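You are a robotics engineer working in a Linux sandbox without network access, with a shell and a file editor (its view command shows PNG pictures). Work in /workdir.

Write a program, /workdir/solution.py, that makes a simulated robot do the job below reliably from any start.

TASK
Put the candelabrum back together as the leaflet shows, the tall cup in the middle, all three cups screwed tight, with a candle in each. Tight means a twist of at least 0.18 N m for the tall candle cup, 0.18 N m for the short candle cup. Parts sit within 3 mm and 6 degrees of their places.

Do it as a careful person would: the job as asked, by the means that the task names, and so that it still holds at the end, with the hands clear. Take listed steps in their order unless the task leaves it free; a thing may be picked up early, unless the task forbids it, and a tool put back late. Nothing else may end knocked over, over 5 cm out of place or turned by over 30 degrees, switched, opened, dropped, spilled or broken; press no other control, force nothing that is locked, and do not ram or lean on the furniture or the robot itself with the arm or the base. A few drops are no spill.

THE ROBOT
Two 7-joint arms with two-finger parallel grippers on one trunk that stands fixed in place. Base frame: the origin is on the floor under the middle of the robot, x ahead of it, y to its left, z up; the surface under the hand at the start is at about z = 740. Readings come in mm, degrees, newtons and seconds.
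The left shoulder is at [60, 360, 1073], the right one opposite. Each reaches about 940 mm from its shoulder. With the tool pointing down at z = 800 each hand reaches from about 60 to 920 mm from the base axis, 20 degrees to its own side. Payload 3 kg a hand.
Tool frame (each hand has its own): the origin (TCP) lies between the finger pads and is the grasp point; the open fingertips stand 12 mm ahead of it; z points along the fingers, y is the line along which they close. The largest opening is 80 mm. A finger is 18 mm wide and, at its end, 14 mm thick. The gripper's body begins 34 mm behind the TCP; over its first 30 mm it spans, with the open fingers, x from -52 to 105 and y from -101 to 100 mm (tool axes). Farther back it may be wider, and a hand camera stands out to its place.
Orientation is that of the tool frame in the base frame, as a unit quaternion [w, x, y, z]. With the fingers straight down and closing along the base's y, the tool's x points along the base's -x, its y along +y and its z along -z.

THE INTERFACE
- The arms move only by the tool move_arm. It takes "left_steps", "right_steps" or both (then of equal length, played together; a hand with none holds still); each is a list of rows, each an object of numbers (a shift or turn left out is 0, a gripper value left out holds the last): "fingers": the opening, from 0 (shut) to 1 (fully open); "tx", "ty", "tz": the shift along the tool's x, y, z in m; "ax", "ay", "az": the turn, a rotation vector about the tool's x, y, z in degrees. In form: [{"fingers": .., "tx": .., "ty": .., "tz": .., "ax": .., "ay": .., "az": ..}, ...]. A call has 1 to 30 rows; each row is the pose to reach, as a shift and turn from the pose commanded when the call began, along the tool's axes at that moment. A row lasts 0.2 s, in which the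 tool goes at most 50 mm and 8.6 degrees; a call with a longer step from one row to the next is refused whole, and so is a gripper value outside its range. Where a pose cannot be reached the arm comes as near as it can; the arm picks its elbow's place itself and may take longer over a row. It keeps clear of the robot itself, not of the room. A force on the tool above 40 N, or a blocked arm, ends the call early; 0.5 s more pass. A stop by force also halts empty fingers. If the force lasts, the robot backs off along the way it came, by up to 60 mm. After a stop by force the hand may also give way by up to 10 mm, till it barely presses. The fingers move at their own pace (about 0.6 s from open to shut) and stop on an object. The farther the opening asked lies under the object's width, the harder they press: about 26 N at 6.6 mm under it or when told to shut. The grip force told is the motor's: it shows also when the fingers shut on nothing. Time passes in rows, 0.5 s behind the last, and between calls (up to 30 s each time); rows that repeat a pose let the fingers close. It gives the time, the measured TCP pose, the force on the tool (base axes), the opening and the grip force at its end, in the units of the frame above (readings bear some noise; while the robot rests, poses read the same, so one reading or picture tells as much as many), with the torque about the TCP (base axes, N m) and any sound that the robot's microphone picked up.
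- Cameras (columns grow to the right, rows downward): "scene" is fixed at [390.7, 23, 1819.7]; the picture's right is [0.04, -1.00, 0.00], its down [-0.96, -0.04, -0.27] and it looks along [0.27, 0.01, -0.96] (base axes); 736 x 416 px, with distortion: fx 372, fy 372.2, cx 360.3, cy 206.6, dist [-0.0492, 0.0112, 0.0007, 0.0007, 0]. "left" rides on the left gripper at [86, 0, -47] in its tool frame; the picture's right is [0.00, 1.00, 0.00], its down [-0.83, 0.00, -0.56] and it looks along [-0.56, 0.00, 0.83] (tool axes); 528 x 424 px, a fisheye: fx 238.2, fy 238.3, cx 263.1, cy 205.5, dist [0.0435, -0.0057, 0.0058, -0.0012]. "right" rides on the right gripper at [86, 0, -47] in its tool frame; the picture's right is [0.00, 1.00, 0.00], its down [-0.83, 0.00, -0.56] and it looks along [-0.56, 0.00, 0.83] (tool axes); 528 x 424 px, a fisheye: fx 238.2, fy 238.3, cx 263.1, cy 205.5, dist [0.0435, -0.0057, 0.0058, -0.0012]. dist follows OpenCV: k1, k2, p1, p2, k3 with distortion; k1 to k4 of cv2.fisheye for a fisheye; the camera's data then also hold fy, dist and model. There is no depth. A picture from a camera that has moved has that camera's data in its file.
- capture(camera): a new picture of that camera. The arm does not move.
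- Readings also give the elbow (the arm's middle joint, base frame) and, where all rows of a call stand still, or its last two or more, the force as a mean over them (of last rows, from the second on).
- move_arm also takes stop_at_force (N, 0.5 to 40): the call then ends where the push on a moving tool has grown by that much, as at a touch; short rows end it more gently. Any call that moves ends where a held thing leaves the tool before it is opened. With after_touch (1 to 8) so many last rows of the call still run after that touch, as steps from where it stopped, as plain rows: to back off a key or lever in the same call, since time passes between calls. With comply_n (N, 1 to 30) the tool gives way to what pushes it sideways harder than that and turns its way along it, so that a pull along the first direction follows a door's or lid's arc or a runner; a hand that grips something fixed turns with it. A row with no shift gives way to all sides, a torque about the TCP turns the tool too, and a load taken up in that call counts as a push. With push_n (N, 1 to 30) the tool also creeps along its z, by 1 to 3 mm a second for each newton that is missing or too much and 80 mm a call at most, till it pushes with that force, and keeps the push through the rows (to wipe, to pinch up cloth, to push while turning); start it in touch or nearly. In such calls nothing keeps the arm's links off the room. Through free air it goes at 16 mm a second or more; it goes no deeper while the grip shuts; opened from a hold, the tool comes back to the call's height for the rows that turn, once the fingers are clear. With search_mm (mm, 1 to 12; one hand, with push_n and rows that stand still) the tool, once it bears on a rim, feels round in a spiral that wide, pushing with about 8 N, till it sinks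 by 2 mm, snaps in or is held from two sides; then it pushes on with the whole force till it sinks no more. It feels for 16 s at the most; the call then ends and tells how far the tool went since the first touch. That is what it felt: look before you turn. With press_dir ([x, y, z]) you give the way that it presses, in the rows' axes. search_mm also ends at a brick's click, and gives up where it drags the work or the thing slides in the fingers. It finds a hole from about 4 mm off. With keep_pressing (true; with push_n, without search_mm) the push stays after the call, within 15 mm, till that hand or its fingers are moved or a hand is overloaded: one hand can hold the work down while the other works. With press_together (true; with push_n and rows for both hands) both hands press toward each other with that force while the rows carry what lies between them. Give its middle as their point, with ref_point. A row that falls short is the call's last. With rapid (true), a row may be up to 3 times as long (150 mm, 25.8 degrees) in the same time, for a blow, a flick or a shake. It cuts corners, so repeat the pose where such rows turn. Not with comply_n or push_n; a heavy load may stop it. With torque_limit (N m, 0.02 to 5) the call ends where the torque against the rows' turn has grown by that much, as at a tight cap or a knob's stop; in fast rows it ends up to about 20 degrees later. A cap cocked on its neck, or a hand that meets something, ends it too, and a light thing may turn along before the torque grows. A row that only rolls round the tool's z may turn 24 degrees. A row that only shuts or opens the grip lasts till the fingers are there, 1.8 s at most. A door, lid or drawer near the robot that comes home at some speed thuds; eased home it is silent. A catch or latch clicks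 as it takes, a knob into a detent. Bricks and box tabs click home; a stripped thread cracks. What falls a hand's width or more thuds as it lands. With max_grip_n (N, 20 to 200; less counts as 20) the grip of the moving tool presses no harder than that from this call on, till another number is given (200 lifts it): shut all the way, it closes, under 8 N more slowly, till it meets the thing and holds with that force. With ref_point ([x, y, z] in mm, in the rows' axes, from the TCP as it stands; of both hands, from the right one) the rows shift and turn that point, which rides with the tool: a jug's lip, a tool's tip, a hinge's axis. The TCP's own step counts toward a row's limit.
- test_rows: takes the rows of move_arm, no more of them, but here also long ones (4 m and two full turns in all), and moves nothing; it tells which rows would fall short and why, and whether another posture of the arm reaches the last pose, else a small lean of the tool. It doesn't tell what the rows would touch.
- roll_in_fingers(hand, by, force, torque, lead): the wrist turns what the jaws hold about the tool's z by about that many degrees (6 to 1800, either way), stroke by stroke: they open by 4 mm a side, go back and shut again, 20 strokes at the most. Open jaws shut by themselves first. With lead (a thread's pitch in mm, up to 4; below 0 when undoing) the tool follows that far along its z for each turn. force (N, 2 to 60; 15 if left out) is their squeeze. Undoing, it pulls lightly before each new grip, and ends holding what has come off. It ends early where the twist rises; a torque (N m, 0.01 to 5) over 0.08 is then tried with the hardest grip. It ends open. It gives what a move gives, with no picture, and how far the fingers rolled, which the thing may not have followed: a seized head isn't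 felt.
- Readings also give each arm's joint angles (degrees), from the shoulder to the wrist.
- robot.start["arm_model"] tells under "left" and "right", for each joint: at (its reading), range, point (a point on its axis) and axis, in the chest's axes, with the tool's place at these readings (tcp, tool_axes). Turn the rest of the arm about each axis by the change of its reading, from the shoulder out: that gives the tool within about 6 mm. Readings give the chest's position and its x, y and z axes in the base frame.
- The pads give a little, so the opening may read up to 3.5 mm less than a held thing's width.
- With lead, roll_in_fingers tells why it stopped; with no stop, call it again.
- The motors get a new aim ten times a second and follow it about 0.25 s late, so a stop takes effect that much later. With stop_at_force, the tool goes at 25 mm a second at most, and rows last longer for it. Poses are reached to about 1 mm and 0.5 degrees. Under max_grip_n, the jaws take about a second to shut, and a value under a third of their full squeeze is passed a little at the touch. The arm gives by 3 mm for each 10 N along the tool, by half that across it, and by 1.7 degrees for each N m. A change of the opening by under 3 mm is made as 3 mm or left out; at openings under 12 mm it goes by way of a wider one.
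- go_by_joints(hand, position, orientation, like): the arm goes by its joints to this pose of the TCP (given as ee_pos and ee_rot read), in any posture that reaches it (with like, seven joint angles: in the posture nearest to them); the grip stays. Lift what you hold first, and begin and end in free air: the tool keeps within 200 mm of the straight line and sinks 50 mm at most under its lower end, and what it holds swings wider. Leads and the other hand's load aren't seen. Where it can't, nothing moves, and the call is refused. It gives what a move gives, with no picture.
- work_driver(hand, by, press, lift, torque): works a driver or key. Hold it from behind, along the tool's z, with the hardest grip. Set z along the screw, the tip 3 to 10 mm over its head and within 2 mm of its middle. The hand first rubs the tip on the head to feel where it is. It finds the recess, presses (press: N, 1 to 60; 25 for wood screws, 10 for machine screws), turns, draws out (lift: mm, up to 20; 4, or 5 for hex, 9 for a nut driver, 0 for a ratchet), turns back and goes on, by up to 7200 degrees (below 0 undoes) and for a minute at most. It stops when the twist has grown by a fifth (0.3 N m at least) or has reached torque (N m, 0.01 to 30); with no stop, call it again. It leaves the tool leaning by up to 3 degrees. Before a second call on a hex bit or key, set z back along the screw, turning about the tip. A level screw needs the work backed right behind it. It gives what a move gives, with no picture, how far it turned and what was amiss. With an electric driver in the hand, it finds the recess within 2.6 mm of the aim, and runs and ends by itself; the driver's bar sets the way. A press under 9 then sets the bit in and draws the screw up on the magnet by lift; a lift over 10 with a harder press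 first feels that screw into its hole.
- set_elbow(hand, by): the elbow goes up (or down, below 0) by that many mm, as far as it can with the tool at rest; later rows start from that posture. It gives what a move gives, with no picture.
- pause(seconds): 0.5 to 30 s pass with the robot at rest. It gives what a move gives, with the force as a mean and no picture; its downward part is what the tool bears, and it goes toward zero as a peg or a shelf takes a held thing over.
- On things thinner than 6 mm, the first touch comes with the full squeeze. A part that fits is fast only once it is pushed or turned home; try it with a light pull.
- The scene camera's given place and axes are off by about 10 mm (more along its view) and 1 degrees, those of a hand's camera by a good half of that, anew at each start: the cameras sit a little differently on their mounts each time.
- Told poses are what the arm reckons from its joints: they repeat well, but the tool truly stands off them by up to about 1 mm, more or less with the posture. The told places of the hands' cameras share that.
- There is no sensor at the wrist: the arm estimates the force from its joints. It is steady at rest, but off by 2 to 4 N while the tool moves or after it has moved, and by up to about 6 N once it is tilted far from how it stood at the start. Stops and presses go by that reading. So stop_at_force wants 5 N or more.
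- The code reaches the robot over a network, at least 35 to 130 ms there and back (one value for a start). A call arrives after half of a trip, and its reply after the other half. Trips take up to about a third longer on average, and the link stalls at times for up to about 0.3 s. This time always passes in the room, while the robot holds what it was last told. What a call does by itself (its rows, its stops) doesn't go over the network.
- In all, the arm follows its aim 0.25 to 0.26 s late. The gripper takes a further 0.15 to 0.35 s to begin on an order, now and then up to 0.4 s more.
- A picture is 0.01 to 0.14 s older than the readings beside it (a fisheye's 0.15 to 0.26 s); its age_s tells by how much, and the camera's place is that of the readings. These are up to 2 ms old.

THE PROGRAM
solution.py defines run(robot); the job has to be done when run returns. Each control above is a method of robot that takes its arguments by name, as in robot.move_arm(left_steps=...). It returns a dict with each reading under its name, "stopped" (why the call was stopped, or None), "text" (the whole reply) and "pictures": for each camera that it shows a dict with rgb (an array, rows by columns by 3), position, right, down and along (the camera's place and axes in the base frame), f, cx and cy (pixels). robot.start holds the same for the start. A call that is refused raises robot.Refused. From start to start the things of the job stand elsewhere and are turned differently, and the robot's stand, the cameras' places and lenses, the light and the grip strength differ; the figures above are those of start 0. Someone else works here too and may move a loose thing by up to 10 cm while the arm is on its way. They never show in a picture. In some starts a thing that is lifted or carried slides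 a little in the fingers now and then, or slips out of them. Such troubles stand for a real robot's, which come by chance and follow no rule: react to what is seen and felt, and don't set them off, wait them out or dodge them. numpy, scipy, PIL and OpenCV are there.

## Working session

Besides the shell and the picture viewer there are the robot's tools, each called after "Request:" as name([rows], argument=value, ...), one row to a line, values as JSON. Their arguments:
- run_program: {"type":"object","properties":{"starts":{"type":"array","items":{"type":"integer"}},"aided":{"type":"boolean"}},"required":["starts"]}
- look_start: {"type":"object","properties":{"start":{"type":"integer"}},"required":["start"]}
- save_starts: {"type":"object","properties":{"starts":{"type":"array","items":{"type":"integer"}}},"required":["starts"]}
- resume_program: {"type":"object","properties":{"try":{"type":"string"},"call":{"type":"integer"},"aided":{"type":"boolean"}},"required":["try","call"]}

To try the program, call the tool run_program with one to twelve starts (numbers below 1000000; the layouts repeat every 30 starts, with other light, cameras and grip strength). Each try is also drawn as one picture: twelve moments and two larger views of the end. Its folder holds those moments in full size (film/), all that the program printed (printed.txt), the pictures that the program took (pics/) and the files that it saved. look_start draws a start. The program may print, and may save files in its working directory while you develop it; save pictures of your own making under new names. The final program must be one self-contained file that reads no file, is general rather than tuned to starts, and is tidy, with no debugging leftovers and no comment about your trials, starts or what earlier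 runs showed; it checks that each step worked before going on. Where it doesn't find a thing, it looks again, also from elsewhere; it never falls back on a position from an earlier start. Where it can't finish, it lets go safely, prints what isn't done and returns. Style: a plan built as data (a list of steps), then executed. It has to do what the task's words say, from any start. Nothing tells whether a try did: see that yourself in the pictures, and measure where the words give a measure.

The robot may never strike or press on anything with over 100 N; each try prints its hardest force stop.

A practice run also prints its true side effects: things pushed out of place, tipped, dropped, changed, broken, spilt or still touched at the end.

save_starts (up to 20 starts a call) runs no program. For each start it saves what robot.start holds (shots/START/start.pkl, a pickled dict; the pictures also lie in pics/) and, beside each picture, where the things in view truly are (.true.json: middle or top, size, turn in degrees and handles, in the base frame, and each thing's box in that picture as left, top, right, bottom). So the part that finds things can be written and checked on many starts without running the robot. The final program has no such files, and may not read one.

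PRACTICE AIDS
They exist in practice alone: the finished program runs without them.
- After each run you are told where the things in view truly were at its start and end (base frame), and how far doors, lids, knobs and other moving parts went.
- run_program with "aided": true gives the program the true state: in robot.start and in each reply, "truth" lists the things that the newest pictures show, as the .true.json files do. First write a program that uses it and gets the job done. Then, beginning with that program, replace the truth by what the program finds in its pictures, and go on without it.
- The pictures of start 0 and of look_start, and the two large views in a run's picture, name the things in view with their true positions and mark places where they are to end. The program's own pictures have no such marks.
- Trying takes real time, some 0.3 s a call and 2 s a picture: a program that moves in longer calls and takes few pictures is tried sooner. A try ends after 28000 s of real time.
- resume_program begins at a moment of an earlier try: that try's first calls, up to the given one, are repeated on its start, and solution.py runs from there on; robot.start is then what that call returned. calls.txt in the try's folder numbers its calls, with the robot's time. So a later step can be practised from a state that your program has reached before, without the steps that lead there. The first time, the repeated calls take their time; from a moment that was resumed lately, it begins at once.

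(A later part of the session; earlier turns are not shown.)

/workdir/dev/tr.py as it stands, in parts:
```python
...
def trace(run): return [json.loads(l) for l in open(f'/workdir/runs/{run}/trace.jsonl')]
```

```bash
cd /workdir && cat src/h_lookout.py
```

```text
# ---------------------------------------------------------------- keeping track of the parts

OUTLOOKS = {                    # (x, y, yaw, pitch) from which the cameras cover the table
    "right": ((430, -150, 0, -20), (520, -130, 80, -15), (720, -170, 80, -10), (700, -130, 0, -10),
              (620, -90, -70, -15)),
    "left": ((440, 360, 0, -20), (500, 300, -85, -15), (720, 320, -85, -10), (720, 380, 0, -10),
             (740, 300, 80, -10), (520, 270, 80, -15), (660, 170, 0, -10))}
OUTLOOK_HEIGHT = 1030.0
PAST_THE_FINGERS = ((14, 0), (45, 0), (40, 50), (40, -50))      # (how far, which way) the hand shifts
BESIDE_THE_ARM = ((30, 90), (30, -90), (45, 70), (45, -70))     # for a free view of a post


def outlooks(hand, height=OUTLOOK_HEIGHT, aside=0.0):
    return [hand.arm.within_reach(np.array([x, y + aside * hand.arm.inward, height, yaw, pitch], float))
            for x, y, yaw, pitch in OUTLOOKS[hand.name]]


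def gap_between(a, b):
    """How far two parts are apart as seen from above."""
    a, b = columns(a)[:, None], columns(b)[None]
    return (np.linalg.norm(a[..., :2] - b[..., :2], axis=2) - a[..., 2] - b[..., 2]).min()


class Lookout(Bench):
    """Finds the parts, and notices when they are moved."""

    def __init__(self, robot):
        super().__init__(robot)
        self.parts = [replace(resting(kind, (-500, 0), tilt=kind.tilts[0]), state="lost")
                      for kind, count in INVENTORY.items() for _ in range(count)]
        self.base = self.parts[0]
        self.rod = Part(ROD, self.base.pos, state="fitted")
        self.parts.append(self.rod)
        self.seats = {self.rod: (MIDDLE, 0.0)}      # each fitted part's post and height
        self.swing = 0.0                            # the direction of the cross arm
        self.oddities = []                          # places of patches that have been looked into

    def which(self, *states):
        return [part for part in self.parts if part.state in states]

    def post(self, side):
        """The point of the table under the rod, or under one of the cross arm's studs."""
        return self.base.pos + side * STUD_OUT * heading(self.swing)

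    def seated(self, kind, side, height):
        return Part(kind, self.post(side) + height * UP, turn(self.swing * UP), "fitted")

    def arrange(self):
        """Moves the fitted parts along with the base and the cross arm."""
        for part, seat in self.seats.items():
            placed = self.seated(part.kind, *seat)
            part.pos, part.rot, part.state = placed.pos, placed.rot, "fitted"

    def put(self, part, seen):
        part.moves += part.state == "lost" or apart(part.middle, seen.middle) > 6
        part.pos, part.rot, part.state = seen.pos, seen.rot, "loose"
        self.arrange()

    def hiding(self, view, part):
        """A mask of where other parts cover this one, or blend in with it."""
        camera = view.pose()[0]
        far = np.linalg.norm(part.middle - camera)
        return view.cover([other for other in self.which("loose", "fitted") if other is not part and (
            other.kind.stuff == part.kind.stuff or np.linalg.norm(other.middle - camera) < far)], 1)

    def refit(self, part, views, freedoms=None, reaches=(5, 3, 2)):
        return fit(part, views, freedoms, reaches, {view: self.hiding(view, part) for view in views})

    def survey(self):
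        """Looks the table over, calibrates the cameras, finds the parts and maps the room."""
        views = []
        for hand in (self.right, self.left):
            own = []
            for pose in outlooks(hand):
                self.travel(hand, pose)
                own.append(hand.look())
            hand.eye.learn_colours(own)
            calibrate_roughly(hand.eye, own)
            views += own
        self.identify(views)
        for part in self.which("loose"):
            for view in seeing(views, part):
                note_sighting(view, part, self.hiding(view, part))
        for hand in self.hands:
            calibrate(hand.eye)
        for part in self.which("loose"):
            self.put(part, self.refit(part, seeing(views, part))[0])
        self.identify(views)
        self.room = Room(views, self.which("loose", "fitted"))
        if self.which("lost"):
            self.find_lost(self.left)
            self.room = Room(views, self.parts)

    def identify(self, views):
        """Looks for the lost parts in these views: first for the large ones, then for the small."""
        for large in (True, False):
            lost = [part for part in self.which("lost") if (part.kind in (BASE, ARM)) == large]
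            known = self.which("loose") if self.base.state == "lost" else self.which("loose", "fitted")
            found = [entry for kind in dict.fromkeys(part.kind for part in lost)
                     for entry in candidates([part for part in lost if part.kind is kind], views, known)]
            for support, seen in sorted(found, key=lambda entry: -entry[0] - 0.07 * entry[1].as_usual):
                wanted = [part for part in lost if part.kind is seen.kind and part.state == "lost"]
                if (wanted and support > self.proof_needed(seen)
                        and all(gap_between(seen, other) > -8 for other in self.which("loose"))):
                    self.put(min(wanted, key=lambda part: apart(part.middle, seen.middle)), seen)

    def proof_needed(self, seen):
        """The support that a find needs: more if it's off the bare table, or has fallen over."""
        if self.room and self.room.lookup(self.room.leaning, seen.middle) == 0:
            return 1.0
        if self.room and self.room.lookup(self.room.low, seen.middle) == 0:
            return 0.68
        return 0.25 if seen.kind is BASE else 0.42 if seen.as_usual else 0.55

    def strays(self, view):
        """(stuff, place) for the patches on the bare table that no known part explains."""
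        known = self.which("loose", "fitted")
        for stuff in ("brass", "ruby", "wax", "marble"):
            for middle, area, _ in blobs(view, stuff, known):
                place = view.on_level(middle, TABLE + 15)
                size = np.sqrt(area) / view.scale(place)
                if (size > (45 if stuff == "marble" else 14) and view.overlooks(place)
                        and self.room.lookup(self.room.edge, place) > 20
                        and distance_to(np.vstack([columns(part) for part in known]), place) > 8
                        and all(apart(place, other) > 25 for other in self.oddities)):
                    self.oddities.append(place)
                    yield stuff, place

    def is_there(self, part, view):
        """Whether the picture shows the part where it should be; None if it can't tell."""
        hidden, own = self.hiding(view, part), view.cover([part]) > 0
        votes = view.votes(part.kind.stuff, hidden)[own]
        if (not view.overlooks(part.middle) or view.shows(part.at(part.kind.points)).mean() < 0.6
                or np.abs(votes).sum() <= 0.5 * own.sum()):
            return None
        if votes.sum() > (0.3 if part is self.base else -0.1) * np.abs(votes).sum():
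            return True
        seen, support = fit(part, [view], reaches=(5, 3, 2), hidden={view: hidden})
        return support > 0.3 and apart(seen.middle, part.middle) < 8

    def follow_base(self, view):
        """Shifts the model of the base to where the picture shows it; tells whether it had to."""
        seen, support = self.refit(self.base, [view], reaches=(18, 9, 4, 2))
        unmoved = self.refit(self.base, [view], shifts((1, 0, 0), (0, 1, 0), doubt=0.3), (3, 2))[1]
        moved = support > max(0.35, unmoved + 0.15) and apart(seen.pos, self.base.pos) > 5
        if moved:
            self.put(self.base, seen)
        return moved

    def follow_swing(self, view):
        """Turns the model of the fitted cross arm to where the picture shows it; tells by how much."""
        riders = [part for part, (post, _) in self.seats.items()
                  if part.kind is ARM or (post != MIDDLE and part.kind.stuff == "brass")]
        others = [part for part in self.which("loose", "fitted") if part not in (self.base, *riders)]
        votes = view.votes("brass", view.cover(others, 1))

        def agreement(by):
            spin, foot = turn(by * UP), self.base.pos
            return votes[view.cover([replace(part, pos=foot + spin @ (part.pos - foot), rot=spin @ part.rot)
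                                     for part in riders]) > 0].sum()

        rough = max(range(-90, 91, 3), key=lambda by: agreement(by) - 3 * abs(by))
        by = max(rough + np.arange(-2, 2.1, 0.5), key=agreement)
        if abs(by) <= 2 or agreement(by) <= max(0, agreement(0) + 150):
            return 0.0
        self.swing += by
        self.arrange()
        return by

    def look(self, hand):
        """Takes a picture and holds the parts against it; none may have been moved."""
        view = hand.look()
        over_base = apart(hand.pos, self.base.pos) < 150 and hand.pos[2] > TABLE + 190
        if over_base and self.is_there(self.base, view) is not False:
            if self.follow_base(view):
                raise Upset("the marble base has shifted")
            if self.cross_arm().state == "fitted" and abs(self.follow_swing(view)) > 7:
                raise Upset("the cross arm has turned")
        there = {part: self.is_there(part, view) for part in self.which("loose")}
        before = {part: part.middle for part in there}
        for part in there:
            if there[part] is False:
                part.state = "lost"
        self.identify([view])
        for stuff, place in list(self.strays(view)):
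            for part in there:
                if (there[part] is None and part.kind.stuff == stuff
                        and apart(part.middle, place) < 115 + part.kind.radius):
                    part.state = "lost"
        for part, place in before.items():
            if part.state == "lost" or apart(part.middle, place) > 6:
                raise Upset(f"the {part.kind.name} isn't where it was")
        return view

    def examine(self, part, view):
        """Takes a part's pose from a close picture; one that may have fallen over is tried in all poses."""
        guesses = [part]
        if part.tumbled:
            guesses += [resting(part.kind, part.middle, yaw, tilt, part.span[0])
                        for tilt in part.kind.tilts for yaw in range(0, 360, 45 if tilt else 360)]
        hidden, axis = {view: self.hiding(view, part)}, part.rot[:, 2]
        seen, support = max((fit(guess, [view], reaches=(5, 3, 2), hidden=hidden) for guess in guesses),
                            key=lambda entry: entry[1] + 0.04 * (entry[0].rot[:, 2] @ axis > 0.9))
        if support < (0.2 if part is self.base else 0.4):
            part.state, part.tumbled = "lost", part.moves > 1
            raise Upset(f"the {part.kind.name} doesn't look as expected")
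        if part.kind.ends_alike and seen.tilt > 75 and seen.rot[:, 2] @ axis < 0:
            seen = resting(part.kind, seen.middle, yaw_of(-seen.rot[:, 2]), seen.tilt, seen.span[0])
        self.put(part, seen)
        part.tumbled = False
        if seen.rot[:, 2] @ axis < 0.95:
            raise Upset(f"the {part.kind.name} lies otherwise than it seemed to")

    def find_lost(self, hand):
        """Looks from one place after another till all parts are found, with this hand first."""
        if not self.which("lost"):
            return
        last = self.which("lost")[0].middle
        height = max(OUTLOOK_HEIGHT - 40, 45 + max(part.span[1] for part in self.standing()))
        height += 55 if hand.held else 0
        places = [(hand, hand.arm.within_reach(np.r_[(last - 30 * heading(yaw))[:2], height, yaw, -10]))
                  for yaw in yaw_of(last - hand.arm.shoulder) + hand.arm.inward * np.array([0, 90])
                  if last[0] > 0]
        for aside in (0.0, 70.0):
            for looker in sorted(self.hands, key=lambda each: apart(each.arm.shoulder, last)):
                poses = outlooks(looker, max(height, OUTLOOK_HEIGHT), aside)
                places += [(looker, pose) for pose in sorted(poses, key=lambda pose: apart(pose, last))]
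        views = []
        for looker, pose in places:
            try:
                self.travel(looker, pose)
            except NoWay:
                continue
            views.append(looker.look())
            self.identify(views[-6:])
            if not self.which("lost"):
                return
            for part in self.which("lost"):
                part.tumbled |= len(views) >= 2
        raise Failed("can't find the " + " and the ".join(part.kind.name for part in self.which("lost")))

    def topmost(self, side):
        """What the next part goes onto at this post: the bright threaded end of the rod or stud, or a cup."""
        stack = [part for part, (post, _) in self.seats.items() if post == side and part.kind.hole]
        if stack and stack[-1].kind in CUPS:
            return stack[-1]
        radius, top = (ROD if side == MIDDLE else STUD).profile[-1]
        top += 0.0 if side == MIDDLE else self.cross_arm().pos[2] - TABLE
        foot = max([top - 15.2] + [part.pos[2] + part.kind.hole[1] - TABLE for part in stack])
        end = Kind("end of the post", "steel", ((radius, foot), (radius, top - 0.5), (radius - 0.5, top)))
        return self.seated(end, side, 0.0)

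    def cross_arm(self):
        return next(part for part in self.parts if part.kind is ARM)

    def aim(self, hand, side, hover):
        """Where the top of this post is, seen from near this pose; the hand shifts till the post shows."""
        asides = BESIDE_THE_ARM if hand.held is self.cross_arm() else PAST_THE_FINGERS
        poses = np.array([hover + np.r_[far * heading(hover[3] + by), 0, 0] for far, by in asides])
        gaps = self.clearance(hand, poses, hand.opening, self.standing(), hand.hold)
        for pose in [*poses[gaps > 2], hover]:
            self.travel(hand, pose)
            view = self.look(hand)
            if hand.held:
                self.check_hold(hand, view)
            top = self.find_post(view, side)
            if top is not None:
                return top
        self.base.state = "lost"
        raise Upset(f"the {self.topmost(side).kind.name} isn't to be seen")

    def find_post(self, view, side):
        """Where the top of this post is by this picture; None if it doesn't show clearly."""
        top = self.topmost(side)
        hidden = {view: self.hiding(view, top)} if top.kind in CUPS else None
        seen, support = max((fit(replace(top, pos=top.at((x, y, 0))), [view],
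                                 shifts((1, 0, 0), (0, 1, 0), doubt=2.0), (5, 3, 2, 2), hidden)
                             for x in (0, -3, 3) for y in (0, -3, 3, -6, 6)),
                            key=lambda entry: entry[1] - 0.02 * apart(entry[0].pos, top.pos))
        if support < 0.45 or view.shows(top.at(top.kind.points)).mean() < 0.5:
            return None
        if side == MIDDLE:
            self.put(self.base, replace(self.base, pos=self.base.pos + seen.pos - top.pos))
        else:
            self.swing += wrap(yaw_of(side * (seen.pos - self.base.pos)) - self.swing)
            self.arrange()
        return seen.at((0, 0, seen.kind.height))

    def check_hold(self, hand, view):
        """Takes the held part's place between the fingers from the picture, and follows it if it has slid."""
        bare, part = View(hand.eye, view.lens, view.tool_pos, view.tool_rot, view.opening), hand.carried()
        across = shifts(hand.rot[:, 1], doubt=0.5) + (turns(UP, doubt=3.0) if part.kind is ARM else [])
        sliding = shifts(UP, doubt=3.0) + shifts(hand.rot[:, 0], doubt=0.3) + turns(hand.rot[:, 1], doubt=2.0)
        seen, support = fit(part, [bare], across, (12, 6, 3, 2) if part.kind is ARM else (3, 2))
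        slid, better = fit(part, [bare], across + sliding, (14, 7, 3, 2))
        slide = np.abs(slid.at(part.kind.points) - part.at(part.kind.points)).max()
        if better > support + 0.15 and slide > 2.5:
            seen, support = slid, better
        if support >= 0.4:
            hand.hold = replace(seen, pos=(seen.pos - hand.pos) @ hand.rot, rot=hand.rot.T @ seen.rot)

    def is_seated(self, part, view):
        """Whether the picture shows a fitted part at its place, rather than higher up or not at all."""
        if part.kind is CANDLE:
            # Paper looks like wax, so a candle is judged where it hides its cup.
            cup = self.topmost(self.seats[part][0])
            hides = view.cover([cup]) & view.cover([replace(part, pos=cup.at((0, 0, cup.kind.height)))])
            return view.votes("wax", 1 - hides).sum() > 0
        alike = [other for other in self.which("loose", "fitted")
                 if other is not part and other.kind.stuff in (part.kind.stuff, "steel")]
        votes = view.votes(part.kind.stuff, view.cover(alike, 1))
        polls = {rise: votes[view.cover([replace(part, pos=part.pos + rise * UP)]) > 0]
                 for rise in range(-4, 40, 2)}
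        best = max(polls, key=lambda rise: polls[rise].sum())
        hangs = best > 4 and polls[best].sum() > 0
        return not hangs and polls[0].sum() > -0.3 * np.abs(polls[0]).sum()
```

```bash
cd /workdir && cat src/i_worker.py
```

```text
# ---------------------------------------------------------------- handling the parts

HOVER = 40.0                    # how far over a post a part waits while the camera takes aim
WORKING_REACH = 765.0           # the farthest from a shoulder that the rod can be worked on
TIGHT = 0.18                    # N m
GIVE = 1.7                      # how far the wrist lags for each N m
LEAD = 1.25                     # of the threads


def first(ways, purpose):
    for way in ways:
        return way
    raise Stuck(f"no hand has room {purpose}")


class Worker(Lookout):
    """Picks the parts up, puts them down or onto the candelabrum, and screws the cups tight."""

    def __init__(self, robot):
        super().__init__(robot)
        self.wanted = None          # the part for which others are being moved aside
        self.rolled = {}            # how far each cup has been turned

    def main_hand(self):
        return min(self.hands, key=lambda hand: apart(hand.arm.shoulder, self.base.pos))

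    def grasps(self, part, obstacles=None, sets=None):
        """(hand, pose) for the grasps that have room, the best first; of so many sets at most."""
        own = (part, self.rod) if part is self.base else (part,)
        obstacles = self.standing() if obstacles is None else obstacles
        obstacles = [other for other in obstacles if other not in own]
        tight = []
        for poses in islice(grasp_sets(part, self.hard_pressed), sets):
            for hand in (self.main_hand(), self.other(self.main_hand())):
                opening = opening_for(hold_of(part, poses[0]))
                roomy = self.easy(hand, poses, hover_over(part), opening, obstacles, target=part)
                for pose, gap in islice(roomy, 1):
                    if gap > 5:
                        yield hand, pose
                    else:
                        tight.append((gap, hand, pose))
        for _, hand, pose in sorted(tight, key=lambda entry: -entry[0]):
            yield hand, pose

    def sight(self, hand, part, pose, opening):
        """Goes to the pose and takes a picture of the part."""
        self.travel(hand, pose, opening)
        view = self.look(hand)
        if not part.tumbled:
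            note_sighting(view, part, self.hiding(view, part))
        return view

    def pick(self, hand, part, grasp):
        """Takes hold of the part; the camera checks its place twice on the way down."""
        kind, opening = part.kind, opening_for(hold_of(part, grasp))
        hover = raised(grasp, hover_over(part))
        high = hand.arm.within_reach(raised(hover, max(0.0, TABLE + 215 - hover[2])))
        if self.clearance(hand, high[None], opening, self.standing())[0] > 5:
            with suppress(NoWay):
                self.sight(hand, part, high, opening)
        view = self.sight(hand, part, hover, opening)
        calibrate(hand.eye)
        self.examine(part, view)
        if part is self.base:
            self.aim(hand, MIDDLE, hover)
        poses = np.vstack(list(grasp_sets(part, self.hard_pressed)))
        grasp = poses[np.abs(poses - grasp).sum(1).argmin()]
        hand.go(raised(grasp, hover_over(part) - 15), pace=20.0)
        if hand.lower(grasp, 10, pace=12.0) > 3:
            raise Upset(f"the fingers met something beside the {kind.name}")
        hold = hold_of(part, hand.pose)
        hand.grip(0)
        if not (width_of(hold) if by_ends(hold) else kind.width) - 3 <= hand.opening <= width_of(hold) + 3:
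            hand.grip(max(opening, hand.opening + SPARE))
            part.state = "lost"
            raise Upset(f"the fingers didn't shut on the {kind.name}")
        hand.held, hand.hold, part.state = part, hold, "held"

    def free_spots(self, hand, part):
        """Places on the bare table, clear of the other parts and the candelabrum, the handiest first."""
        spots = np.mgrid[400:840:20, -280:500:20, TABLE:TABLE + 1].reshape(3, -1).T
        size = np.linalg.norm(part.kind.points[:, :2], axis=1).max()
        gaps = np.minimum(distance_to([c for other in self.standing(part) for c in columns(other)], spots),
                          self.room.lookup(self.room.edge, spots)) - size
        to_rod, to_giver, to_taker = (np.linalg.norm((spots - point)[:, :2], axis=1) for point in (
            self.base.pos, hand.arm.shoulder, self.main_hand().arm.shoulder))
        cost = (np.abs(to_giver - 480).clip(120) + np.abs(to_taker - 520).clip(150) + 0.2 * to_rod
                - 2 * gaps.clip(0, 70))
        cost[(gaps < 18) | (to_rod < 170 + size)] = np.inf
        if self.wanted not in (None, part):
            goal = self.wanted.middle
            shoulder = min((each.arm.shoulder for each in self.hands), key=lambda at: apart(at, goal))
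            lane = goal + np.outer((0, 100, 200), heading(yaw_of(shoulder - goal)))
            cost[distance_to([(x, y, 150 + size, np.inf) for x, y, _ in lane], spots) == 0] = np.inf
        for _ in range(30):
            if np.isfinite(cost.min()):
                spot = spots[cost.argmin()]
                cost[np.linalg.norm(spots - spot, axis=1) < 45] = np.inf
                yield spot

    def resting_pose(self, hand, part, hold):
        """A pose that sets the part where it's easy to take again, now or beside the finished candelabrum."""
        others = self.standing(part)
        later = others + [self.seated(FINISHED, MIDDLE, 0.0)]
        spots = list(self.free_spots(hand, part))
        for pitch in resting_pitches(part, hold):
            for spot in spots:
                poses = np.array([set_down_at(hold, spot, yaw, pitch) for yaw in YAWS[::2]])
                for pose, gap in self.easy(hand, poses, 30.0, opening_for(hold), others, hold=hold):
                    there = settled(hold.riding(pose[:3], tool_axes(pose)))
                    if gap > 3 and any(taker is self.main_hand() or not there.stands
                                       for taker, _ in self.grasps(there, later, sets=1)):
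                        return pose
                    if there.stands and not part.kind.extra:
                        break
        return None

    def put_down(self, hand):
        """Sets the held part on a free spot."""
        pose = self.resting_pose(hand, hand.held, hand.hold)
        if pose is None:
            raise Upset(f"there is no free spot for the {hand.held.kind.name}")
        spot = hand.hold.riding(pose[:3], tool_axes(pose)).middle
        self.travel(hand, raised(pose, 30))
        self.check_hold(hand, self.look(hand))
        pitches = [pitch for pitch in resting_pitches(hand.held, hand.hold) if abs(pitch - pose[4]) < 20]
        pitch = min(pitches, key=lambda pitch: abs(pitch - pose[4]), default=pose[4])
        pose = set_down_at(hand.hold, spot, pose[3], pitch)
        hand.go(raised(pose, 9), pace=15.0)
        for _ in range(3):
            if hand.lower(raised(pose, -2.5), 5, pace=3.0) < 5.5:
                break
        part = hand.release()
        self.put(part, settled(part))
        part.tumbled = not part.stands
        hand.go(raised(hand.pose, hover_over(part)), pace=20.0)

    def carry_base(self, hand, goal):
        """Carries the held base to the goal, just over the parts on the way, and has it looked for there."""
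        way = [resting(BASE, spot) for spot in np.linspace(self.base.pos, goal, 10)]
        lift = 18 + max([0] + [part.span[1] - TABLE for part in self.which("loose")
                               if any(gap_between(part, passing) < 5 for passing in way)])
        start = hand.pose
        end = start + np.r_[(goal - self.base.pos)[:2], 0, 0, 0]
        hand.go(raised(start, lift), pace=5.0)
        hand.go(raised(end, lift), raised(end, 14), pace=10.0)
        hand.lower(raised(end, -1), 8, pace=2.5)
        self.put(self.base, resting(BASE, hand.release().pos))
        self.base.state = "lost"
        hand.go(raised(hand.pose, hover_over(self.base)), pace=20.0)

    def approach(self, hand, hold, step, obstacles=None):
        """The pose that holds the part right on top of its post, if the hand has room to put it on."""
        if abs(upright_pitch(hold)) > 30:
            return None
        obstacles = [part for part in obstacles or self.standing()
                     if part.kind is ARM or apart(part.pos, self.post(step.post)) > 5]
        depth = min(step.entry - step.seat - 4, 22.0)
        foot = self.post(step.post) + (step.entry - depth) * UP
        yaws = self.swing + np.arange(-360, 361, 15)
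        if step.kind is ARM:
            yaws = self.swing + HALF_TURNS - yaw_of(tool_axes(held_at(hold, foot, 0.0)) @ hold.rot[:, 0])
        poses = np.array([held_at(hold, foot, yaw) for yaw in yaws])
        for pose, _ in self.easy(hand, poses, depth + HOVER, opening_for(hold), obstacles):
            return raised(pose, depth)
        return None

    def mount(self, hand, step, entry):
        """Takes aim, threads the held part onto its post and lets go of it; returns the part."""
        part, top = hand.held, self.aim(hand, step.post, raised(entry, HOVER))
        entry = held_at(hand.hold, top, entry[3])
        hand.go(raised(entry, 25), raised(entry, 6), pace=20.0)
        try:
            self.thread(hand, step, entry)
            hand.release()
        except Dropped:
            hand.grip(step.kind.width + SPARE)
        self.seats[part], self.rolled[part] = (step.post, step.seat), 0.0
        self.arrange()
        hand.move(raised(entry, HOVER), pace=25.0)
        return part

    def thread(self, hand, step, entry):
        """Lowers the part to its seat, or till the rod nears the palm; feels its way where it catches."""
        depths = np.arange(step.entry - step.seat + 1.0, 0.0, -1.0)
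        gaps = self.clearance(hand, np.array([raised(entry, -depth) for depth in depths]), 80.0, [self.rod])
        goal = raised(entry, -depths[(gaps > -2).argmax()])
        past_all_edges = entry[2] - min(20.0, 0.6 * (step.entry - step.seat))
        stalls = 0
        for _ in range(5):
            hand.lower(goal, 6)
            before = hand.pos[2]
            if before > past_all_edges:
                hand.rows([{}] * 3, push_n=6, search_mm=3, press_dir=(-UP @ hand.rot).tolist())
            if hand.pos[2] < past_all_edges:
                return
            stalls += hand.pos[2] > before - 1.5
            if stalls > 1:
                break
            goal[:2] = hand.pos[:2]
        hand.held.tumbled = True
        raise Upset(f"the {step.kind.name} doesn't go onto its post")

    def over(self, spot, parts, yaws=YAWS, **others):
        """(hand, pose) for the fingers straight down at this spot; the nearer hand comes first."""
        for hand in sorted(self.hands, key=lambda each: apart(each.pos, spot)):
            for pose, _ in self.easy(hand, np.array([(*spot, yaw, 0.0) for yaw in yaws]), HOVER,
                                     TALL_CUP.width + SPARE, parts, **others):
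                yield hand, pose

    def cup_grasps(self, step, parts):
        """(hand, pose) for the grasps from which the step's cup can be screwed down; deep ones hold best."""
        rim = self.post(step.post) + (step.seat + step.kind.height) * UP
        beside = [part for part in parts if apart(part.pos, rim) > 5 or part.kind is ARM]
        if self.room.distance(rim + 40 * UP) > 120:
            for depth in (14, 9):
                yield from self.over(rim - depth * UP, beside, sweep=(-23, -46))

    def tighten(self, step):
        """Takes the cup on this post from straight above and screws it down till it's tight; returns it.

        The strokes that spin it swing the palm all round, so the fingers take only the rim for them.
        They start with the wrist wound up, which keeps the elbow from swinging out.
        """
        cup, opening = self.topmost(step.post), step.kind.width + SPARE
        hand, deep = first(self.cup_grasps(step, self.standing()), f"to turn the {cup.kind.name}")
        for _ in range(6):
            high = hand.arm.wound_up(np.r_[deep[:2], cup.span[1] - 2.5, deep[3:]])
            self.travel(hand, raised(high, HOVER), opening)
            hand.take_posture(hand.arm.solve(hand.pose[None])[0][0])
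            high[:2] = self.aim(hand, step.post, raised(high, HOVER))[:2]
            hand.go(raised(high, 22), pace=20.0)
            if hand.lower(high, 10, pace=12.0) > 3:
                raise Upset(f"the fingers met something beside the {step.kind.name}")
            seated = self.run_down(hand, cup, step)
            deep[:2] = high[:2] = hand.pos[:2]
            if seated:
                hand.go(np.r_[high[:3], deep[3:]], deep, pace=8.0, opening=opening)
                twist = self.twist(hand, opening)
                hand.go(deep)
                if twist > TIGHT:
                    hand.move(raised(deep, 15 + HOVER), pace=25.0)
                    return cup
        raise Upset(f"the {step.kind.name} doesn't come tight")

    def run_down(self, hand, cup, step):
        """Spins the cup for two turns at most; tells whether it should be down on its seat."""
        stop = hand.call("roll_in_fingers", hand=hand.name, by=720, force=25, torque=0.25, lead=LEAD)
        if stop and "twist" not in stop:
            raise Upset(f"the {step.kind.name} can't be turned: {stop}")
        self.rolled[cup] += hand.reading["fingers rolled"]
        to_go = max(0.0, 4.0 - LEAD * self.rolled[cup] / 360)
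        self.seats[cup] = step.post, step.seat + to_go
        self.arrange()
        return bool(stop) or not to_go

    def twist(self, hand, opening):
        """Turns the cup on in small steps with a firm grip; tells the twist that it takes then.

        The arm's estimate of the torque drifts, so the lag of the wrist counts as much, and both are
        held against steps with open fingers.
        """
        readings = [hand.roll(1.0) for _ in range(4)]
        hand.grip(0, max_grip_n=40)
        readings += [hand.roll(3.0) for _ in range(12)]
        hand.grip(opening, max_grip_n=200)
        readings += [hand.roll(1.0) for _ in range(4)]
        steps, yaws, torques = np.transpose(readings)
        twists = (torques + (yaws + steps.cumsum()) / GIVE) / 2
        return twists[5:-4].mean() - np.r_[twists[:4], twists[-4:]].mean()

    def confirm(self, step):
        """Looks whether the step's part sits at its place; if it doesn't seem to, also from elsewhere."""
        part, yaws = step.part, YAWS
        spot = self.post(step.post) + (50 + max(step.entry, step.seat + step.kind.height)) * UP
        hand = min(self.hands, key=lambda each: apart(each.pos, spot))
        for again in (False, True, True):
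            if again or np.linalg.norm(hand.pos - spot) > 45:
                outlook = spot + 30 * again * UP
                hand, pose = first(self.over(outlook, self.standing(), yaws), "over the candelabrum")
                self.travel(hand, pose)
            if self.is_seated(part, self.look(hand)):
                return
            yaws = yaws[np.abs(wrap(yaws - hand.pose[3])) > 40]
        del self.seats[part]
        part.state, part.tumbled, step.part = "lost", True, None
        raise Upset(f"the {step.kind.name} isn't at its place")
```

```bash
cd /workdir && cat src/j_plan.py; ls runs/042_start232 | head -30; tail -40 runs/042_start232/printed.txt
```

```text
# ---------------------------------------------------------------- the plan

@dataclass(eq=False)
class Step:
    action: str                 # put or tighten
    kind: Kind
    post: int
    seat: float                 # the height of the part's foot over the table afterwards
    entry: float = 179.0        # the height of what it goes onto or into
    part: Part = None           # the one that it has been done with

    def __str__(self):
        return f"{self.action} the {self.kind.name} ({'middle' if self.post == MIDDLE else 'side'})"


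PLAN = [
    Step("put", BELL, MIDDLE, 35.0),
    Step("put", STEM, MIDDLE, 55.0),
    Step("put", BALL, MIDDLE, 95.0),
    Step("put", COLLAR, MIDDLE, 123.0),
    Step("put", ARM, MIDDLE, 133.0),
    Step("put", SPOOL, MIDDLE, 145.0),
    Step("put", PAN, MIDDLE, 163.0),
    Step("put", TALL_CUP, MIDDLE, 171.0),
    Step("tighten", TALL_CUP, MIDDLE, 166.5),
    Step("put", PAN, ONE_SIDE, 145.0, 160.0),
    Step("put", PAN, OTHER_SIDE, 145.0, 160.0),
    Step("put", SHORT_CUP, OTHER_SIDE, 152.5, 160.0),
    Step("tighten", SHORT_CUP, OTHER_SIDE, 148.5),
    Step("put", SHORT_CUP, ONE_SIDE, 152.5, 160.0),
    Step("tighten", SHORT_CUP, ONE_SIDE, 148.5),
    Step("put", CANDLE, ONE_SIDE, 166.3, 184.5),
    Step("put", CANDLE, OTHER_SIDE, 166.3, 184.5),
    Step("put", CANDLE, MIDDLE, 193.3, 211.5),
]
TRIES = 14                      # for each step; handing a part on or moving one aside counts, too


class Job(Worker):
    """Works the plan off."""

    def __init__(self, robot):
        super().__init__(robot)
        self.to_do = [replace(step) for step in PLAN]

    def work(self):
        self.persist(self.survey)
        while self.to_do:
            self.persist(lambda: self.advance(self.to_do[0]))
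            self.to_do.pop(0)

    def persist(self, task):
        """Repeats the task till it's through; it returns False while it isn't."""
        self.hard_pressed = False
        for _ in range(TRIES):
            try:
                if task() is not False:
                    return
            except Upset as upset:
                if isinstance(upset, Stuck):
                    if self.hard_pressed:
                        raise Failed(upset) from upset
                    self.hard_pressed = True
                    for part in self.which("loose"):
                        part.state = "lost"
                print(f"Trying again: {upset}.")
                self.back_off()
        raise Failed("it went wrong too often")

    def busy_hand(self):
        return max(self.hands, key=lambda hand: (bool(hand.held), apart(hand.pos, PARKED[hand.name])))

    def back_off(self):
        hand = self.busy_hand()
        if hand.pos[2] < TABLE + 260:
            with suppress(Upset):
                hand.go(hand.arm.within_reach(raised(hand.pose, 55)), pace=20.0)

    def advance(self, step):
        """Does the step, or the next thing that it needs; tells whether it's done."""
        self.find_lost(self.busy_hand())
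        step.part = step.part or (self.tighten(step) if step.action == "tighten" else self.bring(step))
        if step.part:
            self.confirm(step)
        return step.part is not None

    def bring(self, step):
        """Puts a part onto its post and returns it; returns None if it had to move something first."""
        hand = self.busy_hand()
        if not hand.held:
            self.wanted = None
            if self.cross_arm().state != "fitted" and not self.suits(self.base.pos):
                return self.move_base()
            hand = self.fetch(step, self.next_parts(step))
        ready = hand.held.kind is step.kind and not hand.held.tumbled
        entry = self.approach(hand, hand.hold, step) if ready else None
        return self.put_down(hand) if entry is None else self.mount(hand, step, entry)

    def next_parts(self, step):
        """The parts of which one is to be taken now: first any that would get shut in, then the step's."""
        if step.kind is ARM:
            self.choose_swing()
        urgent = self.shut_in() if step.kind is ARM or self.cross_arm().state == "fitted" else []
        parts = urgent or [part for part in self.which("loose") if part.kind is step.kind]
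        return sorted(parts, key=lambda part: apart(part.pos, self.base.pos))

    def fetch(self, step, parts):
        """Picks up one of these parts: if it can, so that it can go straight to the step's post."""
        for part in parts:
            for hand, grasp in self.grasps(part) if part.kind is step.kind else ():
                if self.approach(hand, hold_of(part, grasp), step) is not None:
                    self.pick(hand, part, grasp)
                    return hand
        return self.pick_to_move(self.handiest(parts))

    def pick_to_move(self, part, waiting=()):
        """Picks up the part to put it elsewhere, or else a neighbour that keeps the hands from it."""
        for hand, grasp in self.moving_grasps(part):
            self.pick(hand, part, grasp)
            return hand
        blockers = self.blockers(part, waiting) if len(waiting) < 2 else []
        if not blockers:
            raise Stuck(f"no hand can get at the {part.kind.name}")
        self.wanted = part
        return self.pick_to_move(self.handiest(blockers), (*waiting, part))

    def handiest(self, parts):
        """The first of these parts that a hand can get at, if there is one."""
        return min(parts, key=lambda part: not any(self.grasps(part)))

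    def moving_grasps(self, part):
        """The grasps from which a hand can set the part elsewhere."""
        for hand, grasp in self.grasps(part):
            if self.resting_pose(hand, part, hold_of(part, grasp)) is not None:
                yield hand, grasp

    def blockers(self, part, waiting):
        """As few neighbours as will let a hand at the part once they are gone."""
        everything = self.parts
        gone = sorted((other for other in self.which("loose") if other not in (self.base, part, *waiting)
                       and gap_between(other, part) < 300), key=lambda other: -gap_between(other, part))
        for stays in [None, *gone]:
            self.parts = [other for other in everything if other not in gone or other is stays]
            free = any(self.moving_grasps(part))
            self.parts = everything
            if free:
                gone = [other for other in gone if other is not stays]
            elif stays is None:
                return []
        return gone

    def shut_in(self):
        """The loose parts that no hand could get at any more while the last steps are done."""
        built = [self.base, *self.which("fitted"),
                 *(self.seated(step.kind, step.post, step.seat) for step in self.to_do[:-1])]
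        return [part for part in self.which("loose") if part.kind not in (BASE, ARM)
                and apart(part.pos, self.base.pos) < 330 and not any(self.grasps(part, built))]

    def swings(self):
        """Tries directions for the cross arm, and yields True while it's set to one that suits all steps."""
        hand = self.main_hand()
        across = yaw_of(self.base.pos - hand.arm.shoulder) + 90 * hand.arm.inward
        for by in (0, 15, -15, 30, -30, 45, -45, 60, -60, 75, -75, 90):
            self.swing, built = across + by, self.which("fitted")
            for step in self.to_do:
                model = resting(step.kind, (0, 0))
                holds = [hold_of(model, grasp_poses(model, 0, pitch, step.kind.grip)[0])
                         for pitch in ((0, 12) if step.kind is CANDLE else (0,))]
                if step.action == "tighten":
                    if not any(self.cup_grasps(step, built)):
                        break
                    built.pop()
                elif all(self.approach(hand, hold, step, built) is None for hold in holds):
                    break
                built.append(self.seated(step.kind, step.post, step.seat))
            else:
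                yield True

    def choose_swing(self):
        """Sets the direction of the cross arm that shuts in the fewest parts."""
        counts = {}
        for _ in self.swings():
            counts[self.swing] = len(self.shut_in())
            if not counts[self.swing]:
                break
        self.swing = min(counts, key=counts.get)

    def suits(self, spot):
        """Whether all can be put together with the base at this spot."""
        home = self.base.pos
        self.base.pos = spot
        self.arrange()
        site = [self.base, *self.which("fitted")]
        suits = (apart(spot, self.main_hand().arm.shoulder) < WORKING_REACH
                 and all(any(self.grasps(part, site)) or not any(self.grasps(part, []))
                         for part in self.which("loose") if part is not self.base
                         and apart(part.pos, spot) < 330 and gap_between(part, self.base) > 0)
                 and any(self.swings()))
        self.base.pos = home
        self.arrange()
        return suits

    def move_base(self):
        """Carries the base to the nearest spot that suits, or first takes a part away from there."""
        others = [part for part in self.which("loose") if part is not self.base]
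        spots = self.base.pos + np.mgrid[-240:241:15, -240:241:15, 0:1].reshape(3, -1).T
        reach = np.linalg.norm((spots - self.main_hand().arm.shoulder)[:, :2], axis=1)
        spots = spots[(self.room.lookup(self.room.edge, spots) > 85) & (reach < WORKING_REACH - 8)]
        in_the_way = np.array([distance_to(columns(part), spots) < 88 for part in others])
        cost = np.linalg.norm(spots - self.base.pos, axis=1) + 90 * in_the_way.sum(0)
        for _ in range(30):
            best = cost.argmin()
            if self.suits(spots[best].copy()):
                break
            cost[np.linalg.norm(spots - spots[best], axis=1) < 25] = np.inf
        else:
            raise Stuck("there is no place to work on the base")
        if in_the_way[:, best].any():
            self.wanted = resting(BASE, spots[best])
            self.put_down(self.pick_to_move(others[in_the_way[:, best].argmax()]))
            return
        for hand, grasp in self.grasps(self.base):
            ends = np.array([raised(grasp + np.r_[by[:2], 0, 0, 0], lift) for lift in (0, 95)
                             for by in (np.zeros(3), spots[best] - self.base.pos)])
            if self.clearance(hand, ends, BASE.width + SPARE, others).min() > 1:
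                self.pick(hand, self.base, grasp)
                self.carry_base(hand, spots[best])
                return
        raise Stuck("the base is out of reach")

    def stand_back(self):
        """Puts down what a hand still holds, and takes both hands away."""
        for hand in sorted(self.hands, key=lambda each: each is not self.busy_hand()):
            for _ in range(3):
                try:
                    if hand.held:
                        self.put_down(hand)
                    self.travel(hand, PARKED[hand.name])
                    break
                except Upset:
                    self.back_off()


def run(robot):
    job = Job(robot)
    try:
        job.work()
        print("The candelabrum is put together.")
    except Failed as failure:
        print(f"Gave up: {failure}. Not done: " + "; ".join(map(str, job.to_do)) + ".")
    finally:
        job.stand_back()
calls.txt
film
film.png
log.txt
pics
printed.txt
room.pkl
s0003.pkl
s0005.pkl
s0007.pkl
s0009.pkl
s0011.pkl
s0016.pkl
s0018.pkl
s0020.pkl
s0022.pkl
s0024.pkl
s0026.pkl
s0028.pkl
s0030.pkl
s0032.pkl
s0038.pkl
s0044.pkl
s0046.pkl
s0054.pkl
s0061.pkl
s0063.pkl
s0068.pkl
s0074.pkl
s0076.pkl
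harness: spool neck there is no free spot for the spool neck
harness: fluted stem there is no free spot for the fluted stem
Trying again: the ruby glass ball slipped out of the fingers.
Trying again: the ruby glass ball lies otherwise than it seemed to.
Trying again: the ruby glass ball slipped out of the fingers.
Trying again: the ruby glass ball lies otherwise than it seemed to.
Trying again: there is no free way for the right hand.
Trying again: there is no free way for the right hand.
Trying again: there is no free way for the right hand.
Trying again: there is no free way for the right hand.
Trying again: there is no free way for the right hand.
Trying again: there is no free way for the right hand.
Trying again: there is no free way for the right hand.
Trying again: there is no free way for the right hand.
Gave up: it went wrong too often. Not done: put the ruby glass ball (middle); put the beaded collar (middle); put the cross arm (middle); put the spool neck (middle); put the drip pan (middle); put the tall candle cup (middle); tighten the tall candle cup (middle); put the drip pan (side); put the drip pan (side); put the short candle cup (side); tighten the short candle cup (side); put the short candle cup (side); tighten the short candle cup (side); put the candle (side); put the candle (side); put the candle (middle).
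calls 167 t 464.5 real 946
```

```bash
cd /workdir && cat dev/spy.py | head -80; cat dev/run_spy.py; python - <<'E'
import json
for l in open('runs/042_start232/trace.jsonl'):
    r=json.loads(l)
    n=r.get('n',r.get('call'))
    if n is not None and n>=152:
        print({k:(v if not isinstance(v,str) else v[:80]) for k,v in r.items() if k in('n','call','name','control','right_ee_pos','right_ee_rot','right_joint angles','stopped','left_ee_pos')})
E
head -c 600 runs/042_start232/trace.jsonl; cat /tmp/py
```

```text
import pickle, json, os, sys, time
class Spy:
    """dev only: logs every call and keeps the pictures"""
    def __init__(s,robot):
        s.r=robot; s.start=robot.start; s.Refused=robot.Refused; s.n=0; s.last=dict(robot.start); s.T=time.time()
        if 'arm_model' in robot.start: pickle.dump({k:v for k,v in robot.start.items() if k!='pictures'},open('start.pkl','wb'))
    def __getattr__(s,name):
        def f(**kw):
            r=getattr(s.r,name)(**kw); s.n+=1; s.last.update(r)
            rec={k:v for k,v in r.items() if k not in('pictures','text','arm_model','chest position','chest axes')}
            rec['text']=[l for l in r['text'].split('\n') if not l.startswith(('left','right','chest','t:','stops so','truth'))][:4]
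            rec.update(n=s.n,call=name,real=round(time.time()-s.T),kw={k:(v if not k.endswith('steps') else [len(v),v[-1]]) for k,v in kw.items()})
            with open('trace.jsonl','a') as o: o.write(json.dumps(rec,default=lambda x:np.asarray(x).tolist())+'\n')
            if name=='capture' and kw['camera']!='scene':
                h=kw['camera']
                pickle.dump({'pic':r['pictures'][h],'hand':h,'pos':s.last[h+'_ee_pos'],'rot':s.last[h+'_ee_rot'],'opening':s.last[h+'_gripper_width'],'truth':r.get('truth')},open(f'v{s.n:04d}.pkl','wb'))
            return r
        return f


def _log(*a):
    with open('log.txt','a') as o: print(f"[{_SPY.n} t={_SPY.last['t']:.0f}]",*a,file=o)
def _d(x):
    if isinstance(x,Part): return f"{x.kind.name}@{np.round(x.pos,1).tolist()}"
    if isinstance(x,Hand): return x.name
    if isinstance(x,np.ndarray): return str(np.round(x,1).tolist())
    if isinstance(x,View): return 'view'
    if isinstance(x,tuple): return '('+' '.join(map(_d,x))+')'
    if isinstance(x,float): return f'{x:.2f}'
    return str(x)[:60]
def _wrap(cls,name,before=True):
    f=getattr(cls,name)
    def g(s,*a,**k):
        if before: _log(name,*map(_d,a))
        try: r=f(s,*a,**k)
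        except Exception as e:
            _log('  !!',name,type(e).__name__,e); raise
        if not before: _log('  ',name,*map(_d,a),'->',_d(r))
        return r
    setattr(cls,name,g)
for _n in ('pick','put_down','carry_base','mount','tighten','move_base'): _wrap(Job,_n)
for _n in ('find_post','is_seated','twist','run_down','follow_swing'): _wrap(Job,_n,False)
_wrap(Hand,'lower',False)
_put=Job.put
def _put2(s,part,seen):
    if part.state=='lost' or apart(part.middle,seen.middle)>1.5: _log('   put',part.state,_d(part),'->',_d(seen),np.round(seen.rot[:,2],2))
    _put(s,part,seen)
Job.put=_put2
_ch=Job.check_hold
def _ch2(s,hand,view):
    a=hand.hold; _ch(s,hand,view)
    if hand.hold is not a: _log('   hold changed',_d(a),_d(hand.hold),np.round(turn_of(hand.hold.rot@a.rot.T),1))
Job.check_hold=_ch2
_look=Hand.look
def _look2(s):
    v=_look(s); J=_JOB[0]
    pickle.dump({'fix':s.eye.fix,'tint':s.eye.tint,'white':s.eye.white,'parts':[(p.kind.name,p.pos,p.rot,p.state) for p in J.parts],'swing':J.swing,
                 'hold':s.held and (s.held.kind.name,s.hold.pos,s.hold.rot)},open(f's{_SPY.n:04d}.pkl','wb'))
    return v
Hand.look=_look2
_JOB=[]
_init=Job.__init__
def _init2(s,r): _init(s,r); _JOB.append(s)
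Job.__init__=_init2
_survey=Job.survey
def _survey2(s):
    _survey(s); pickle.dump(dict(s.room.__dict__),open('room.pkl','wb')); _log('surveyed',np.round(s.left.eye.fix,2),np.round(s.right.eye.fix,2))
Job.survey=_survey2
_run=run
def run(robot):
    global _SPY
    _SPY=Spy(robot)
    try: _run(_SPY)
    except Exception:
        import traceback; print(traceback.format_exc()[-1200:])
    print('calls',_SPY.n,'t',_SPY.last['t'],'real',round(time.time()-_SPY.T))
{'stopped': 'stopped in row 8 (left hand): the held thing left the tool; the commanded pose i', 'left_ee_pos': [458.7, -11.7, 975.7], 'right_ee_pos': [379.6, -479.7, 1099.6], 'right_ee_rot': [0.002, 0.0, 1.0, 0.002], 'right_joint angles': [-3.4, -40.4, -15.0, 150.3, -10.1, 69.3, -11.4], 'n': 152, 'call': 'move_arm'}
{'stopped': None, 'left_ee_pos': [458.5, -11.3, 1030.9], 'right_ee_pos': [379.5, -479.6, 1099.6], 'right_ee_rot': [0.002, 0.0, 1.0, 0.002], 'right_joint angles': [-3.4, -40.4, -15.0, 150.3, -10.1, 69.3, -11.3], 'n': 153, 'call': 'move_arm'}
{'stopped': None, 'left_ee_pos': [436.9, 8.6, 989.8], 'right_ee_pos': [379.5, -479.6, 1099.6], 'right_ee_rot': [0.002, 0.0, 1.0, 0.002], 'right_joint angles': [-3.4, -40.4, -15.0, 150.3, -10.1, 69.3, -11.4], 'n': 154, 'call': 'move_arm'}
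{'stopped': None, 'n': 155, 'call': 'capture'}
{'stopped': None, 'left_ee_pos': [399.7, 225.0, 1099.7], 'right_ee_pos': [379.8, -479.3, 1099.6], 'right_ee_rot': [0.002, -0.001, 1.0, 0.002], 'right_joint angles': [-3.4, -40.4, -15.0, 150.3, -10.1, 69.3, -11.3], 'n': 156, 'call': 'move_arm'}
{'stopped': None, 'left_ee_pos': [399.3, 224.9, 1099.8], 'right_ee_pos': [379.6, -479.8, 1099.6], 'right_ee_rot': [0.002, 0.0, 1.0, 0.002], 'right_joint angles': [-3.4, -40.4, -15.0, 150.3, -10.1, 69.3, -11.3], 'n': 157, 'call': 'go_by_joints'}
{'stopped': None, 'left_ee_pos': [370.1, 399.9, 1099.0], 'right_ee_pos': [379.7, -479.7, 1099.6], 'right_ee_rot': [0.002, 0.0, 1.0, 0.002], 'right_joint angles': [-3.4, -40.4, -15.0, 150.3, -10.1, 69.3, -11.3], 'n': 158, 'call': 'move_arm'}
{'stopped': None, 'left_ee_pos': [370.2, 400.0, 1098.9], 'right_ee_pos': [383.5, -301.6, 1099.7], 'right_ee_rot': [-0.003, -0.326, 0.945, -0.001], 'right_joint angles': [15.9, -41.4, -4.8, 151.8, -3.5, 69.9, -24.6], 'n': 159, 'call': 'move_arm'}
{'stopped': None, 'left_ee_pos': [370.1, 400.0, 1099.0], 'right_ee_pos': [383.4, -301.8, 1099.7], 'right_ee_rot': [-0.004, -0.326, 0.945, 0.0], 'right_joint angles': [10.7, -41.3, -0.4, 151.8, -0.3, 69.8, -27.6], 'n': 160, 'call': 'go_by_joints'}
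{'stopped': None, 'left_ee_pos': [370.1, 399.8, 1099.0], 'right_ee_pos': [393.4, 123.2, 803.1], 'right_ee_rot': [0.161, 0.836, -0.399, 0.34], 'right_joint angles': [57.2, 42.5, 10.1, 99.7, -48.3, 71.7, -33.0], 'n': 161, 'call': 'move_arm'}
{'stopped': None, 'n': 162, 'call': 'capture'}
{'stopped': None, 'left_ee_pos': [370.2, 399.8, 1099.0], 'right_ee_pos': [393.2, 122.5, 858.0], 'right_ee_rot': [0.161, 0.836, -0.399, 0.339], 'right_joint angles': [56.5, 36.1, 11.2, 101.6, -46.5, 74.9, -36.0], 'n': 163, 'call': 'move_arm'}
{'stopped': None, 'left_ee_pos': [370.2, 399.8, 1099.0], 'right_ee_pos': [393.5, 122.6, 912.7], 'right_ee_rot': [0.161, 0.836, -0.399, 0.339], 'right_joint angles': [56.1, 30.6, 12.2, 102.1, -44.8, 78.7, -39.4], 'n': 164, 'call': 'move_arm'}
{'stopped': None, 'left_ee_pos': [370.1, 399.8, 1099.0], 'right_ee_pos': [394.2, 123.1, 967.9], 'right_ee_rot': [0.163, 0.837, -0.398, 0.339], 'right_joint angles': [55.8, 26.1, 13.0, 100.9, -43.2, 83.3, -43.3], 'n': 165, 'call': 'move_arm'}
{'stopped': None, 'left_ee_pos': [370.2, 399.9, 1099.0], 'right_ee_pos': [393.7, 122.9, 1023.2], 'right_ee_rot': [0.163, 0.837, -0.398, 0.339], 'right_joint angles': [55.7, 22.1, 13.6, 98.8, -42.0, 87.9, -47.1], 'n': 166, 'call': 'move_arm'}
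{'stopped': None, 'left_ee_pos': [370.2, 399.9, 1100.8], 'right_ee_pos': [393.8, 122.9, 1023.0], 'right_ee_rot': [0.163, 0.836, -0.398, 0.34], 'right_joint angles': [55.7, 22.1, 13.6, 98.7, -42.0, 87.9, -47.1], 'n': 167, 'call': 'move_arm'}
{"stopped": null, "t": 3.0, "left_ee_pos": [370.1, 399.8, 1099.4], "left_ee_rot": [0.0, 0.001, 1.0, 0.001], "left_ft_force": [0.0, 0.2, 0.5], "left_mean force": [0.33, 0.47, 0.51], "left_ft_torque": [0.06, -0.13, 0.06], "left_gripper_width": 79.9, "left_gripper_force": 0.1, "left_joint angles": [-3.7, -45.1, -3.0, 154.2, -2.3, 70.9, -5.2], "left_elbow": [-105.9, 353.9, 1353.9], "right_ee_pos": [596.0, -146.5, 1071.3], "right_ee_rot": [0.0, 0.0, 1.0, 0.0], "right_ft_force": [-0.4, -0.2, -1.3], "right_mean force": [-1.0, -0.27, -0.66], "right_ft_torque": [0.06, 0.12, 0.1], "right_gripper_width":#!/bin/bash
export OMP_NUM_THREADS=1 PYTHONPATH=/workdir/dev:$PYTHONPATH; cd /workdir; exec python "$@"
```

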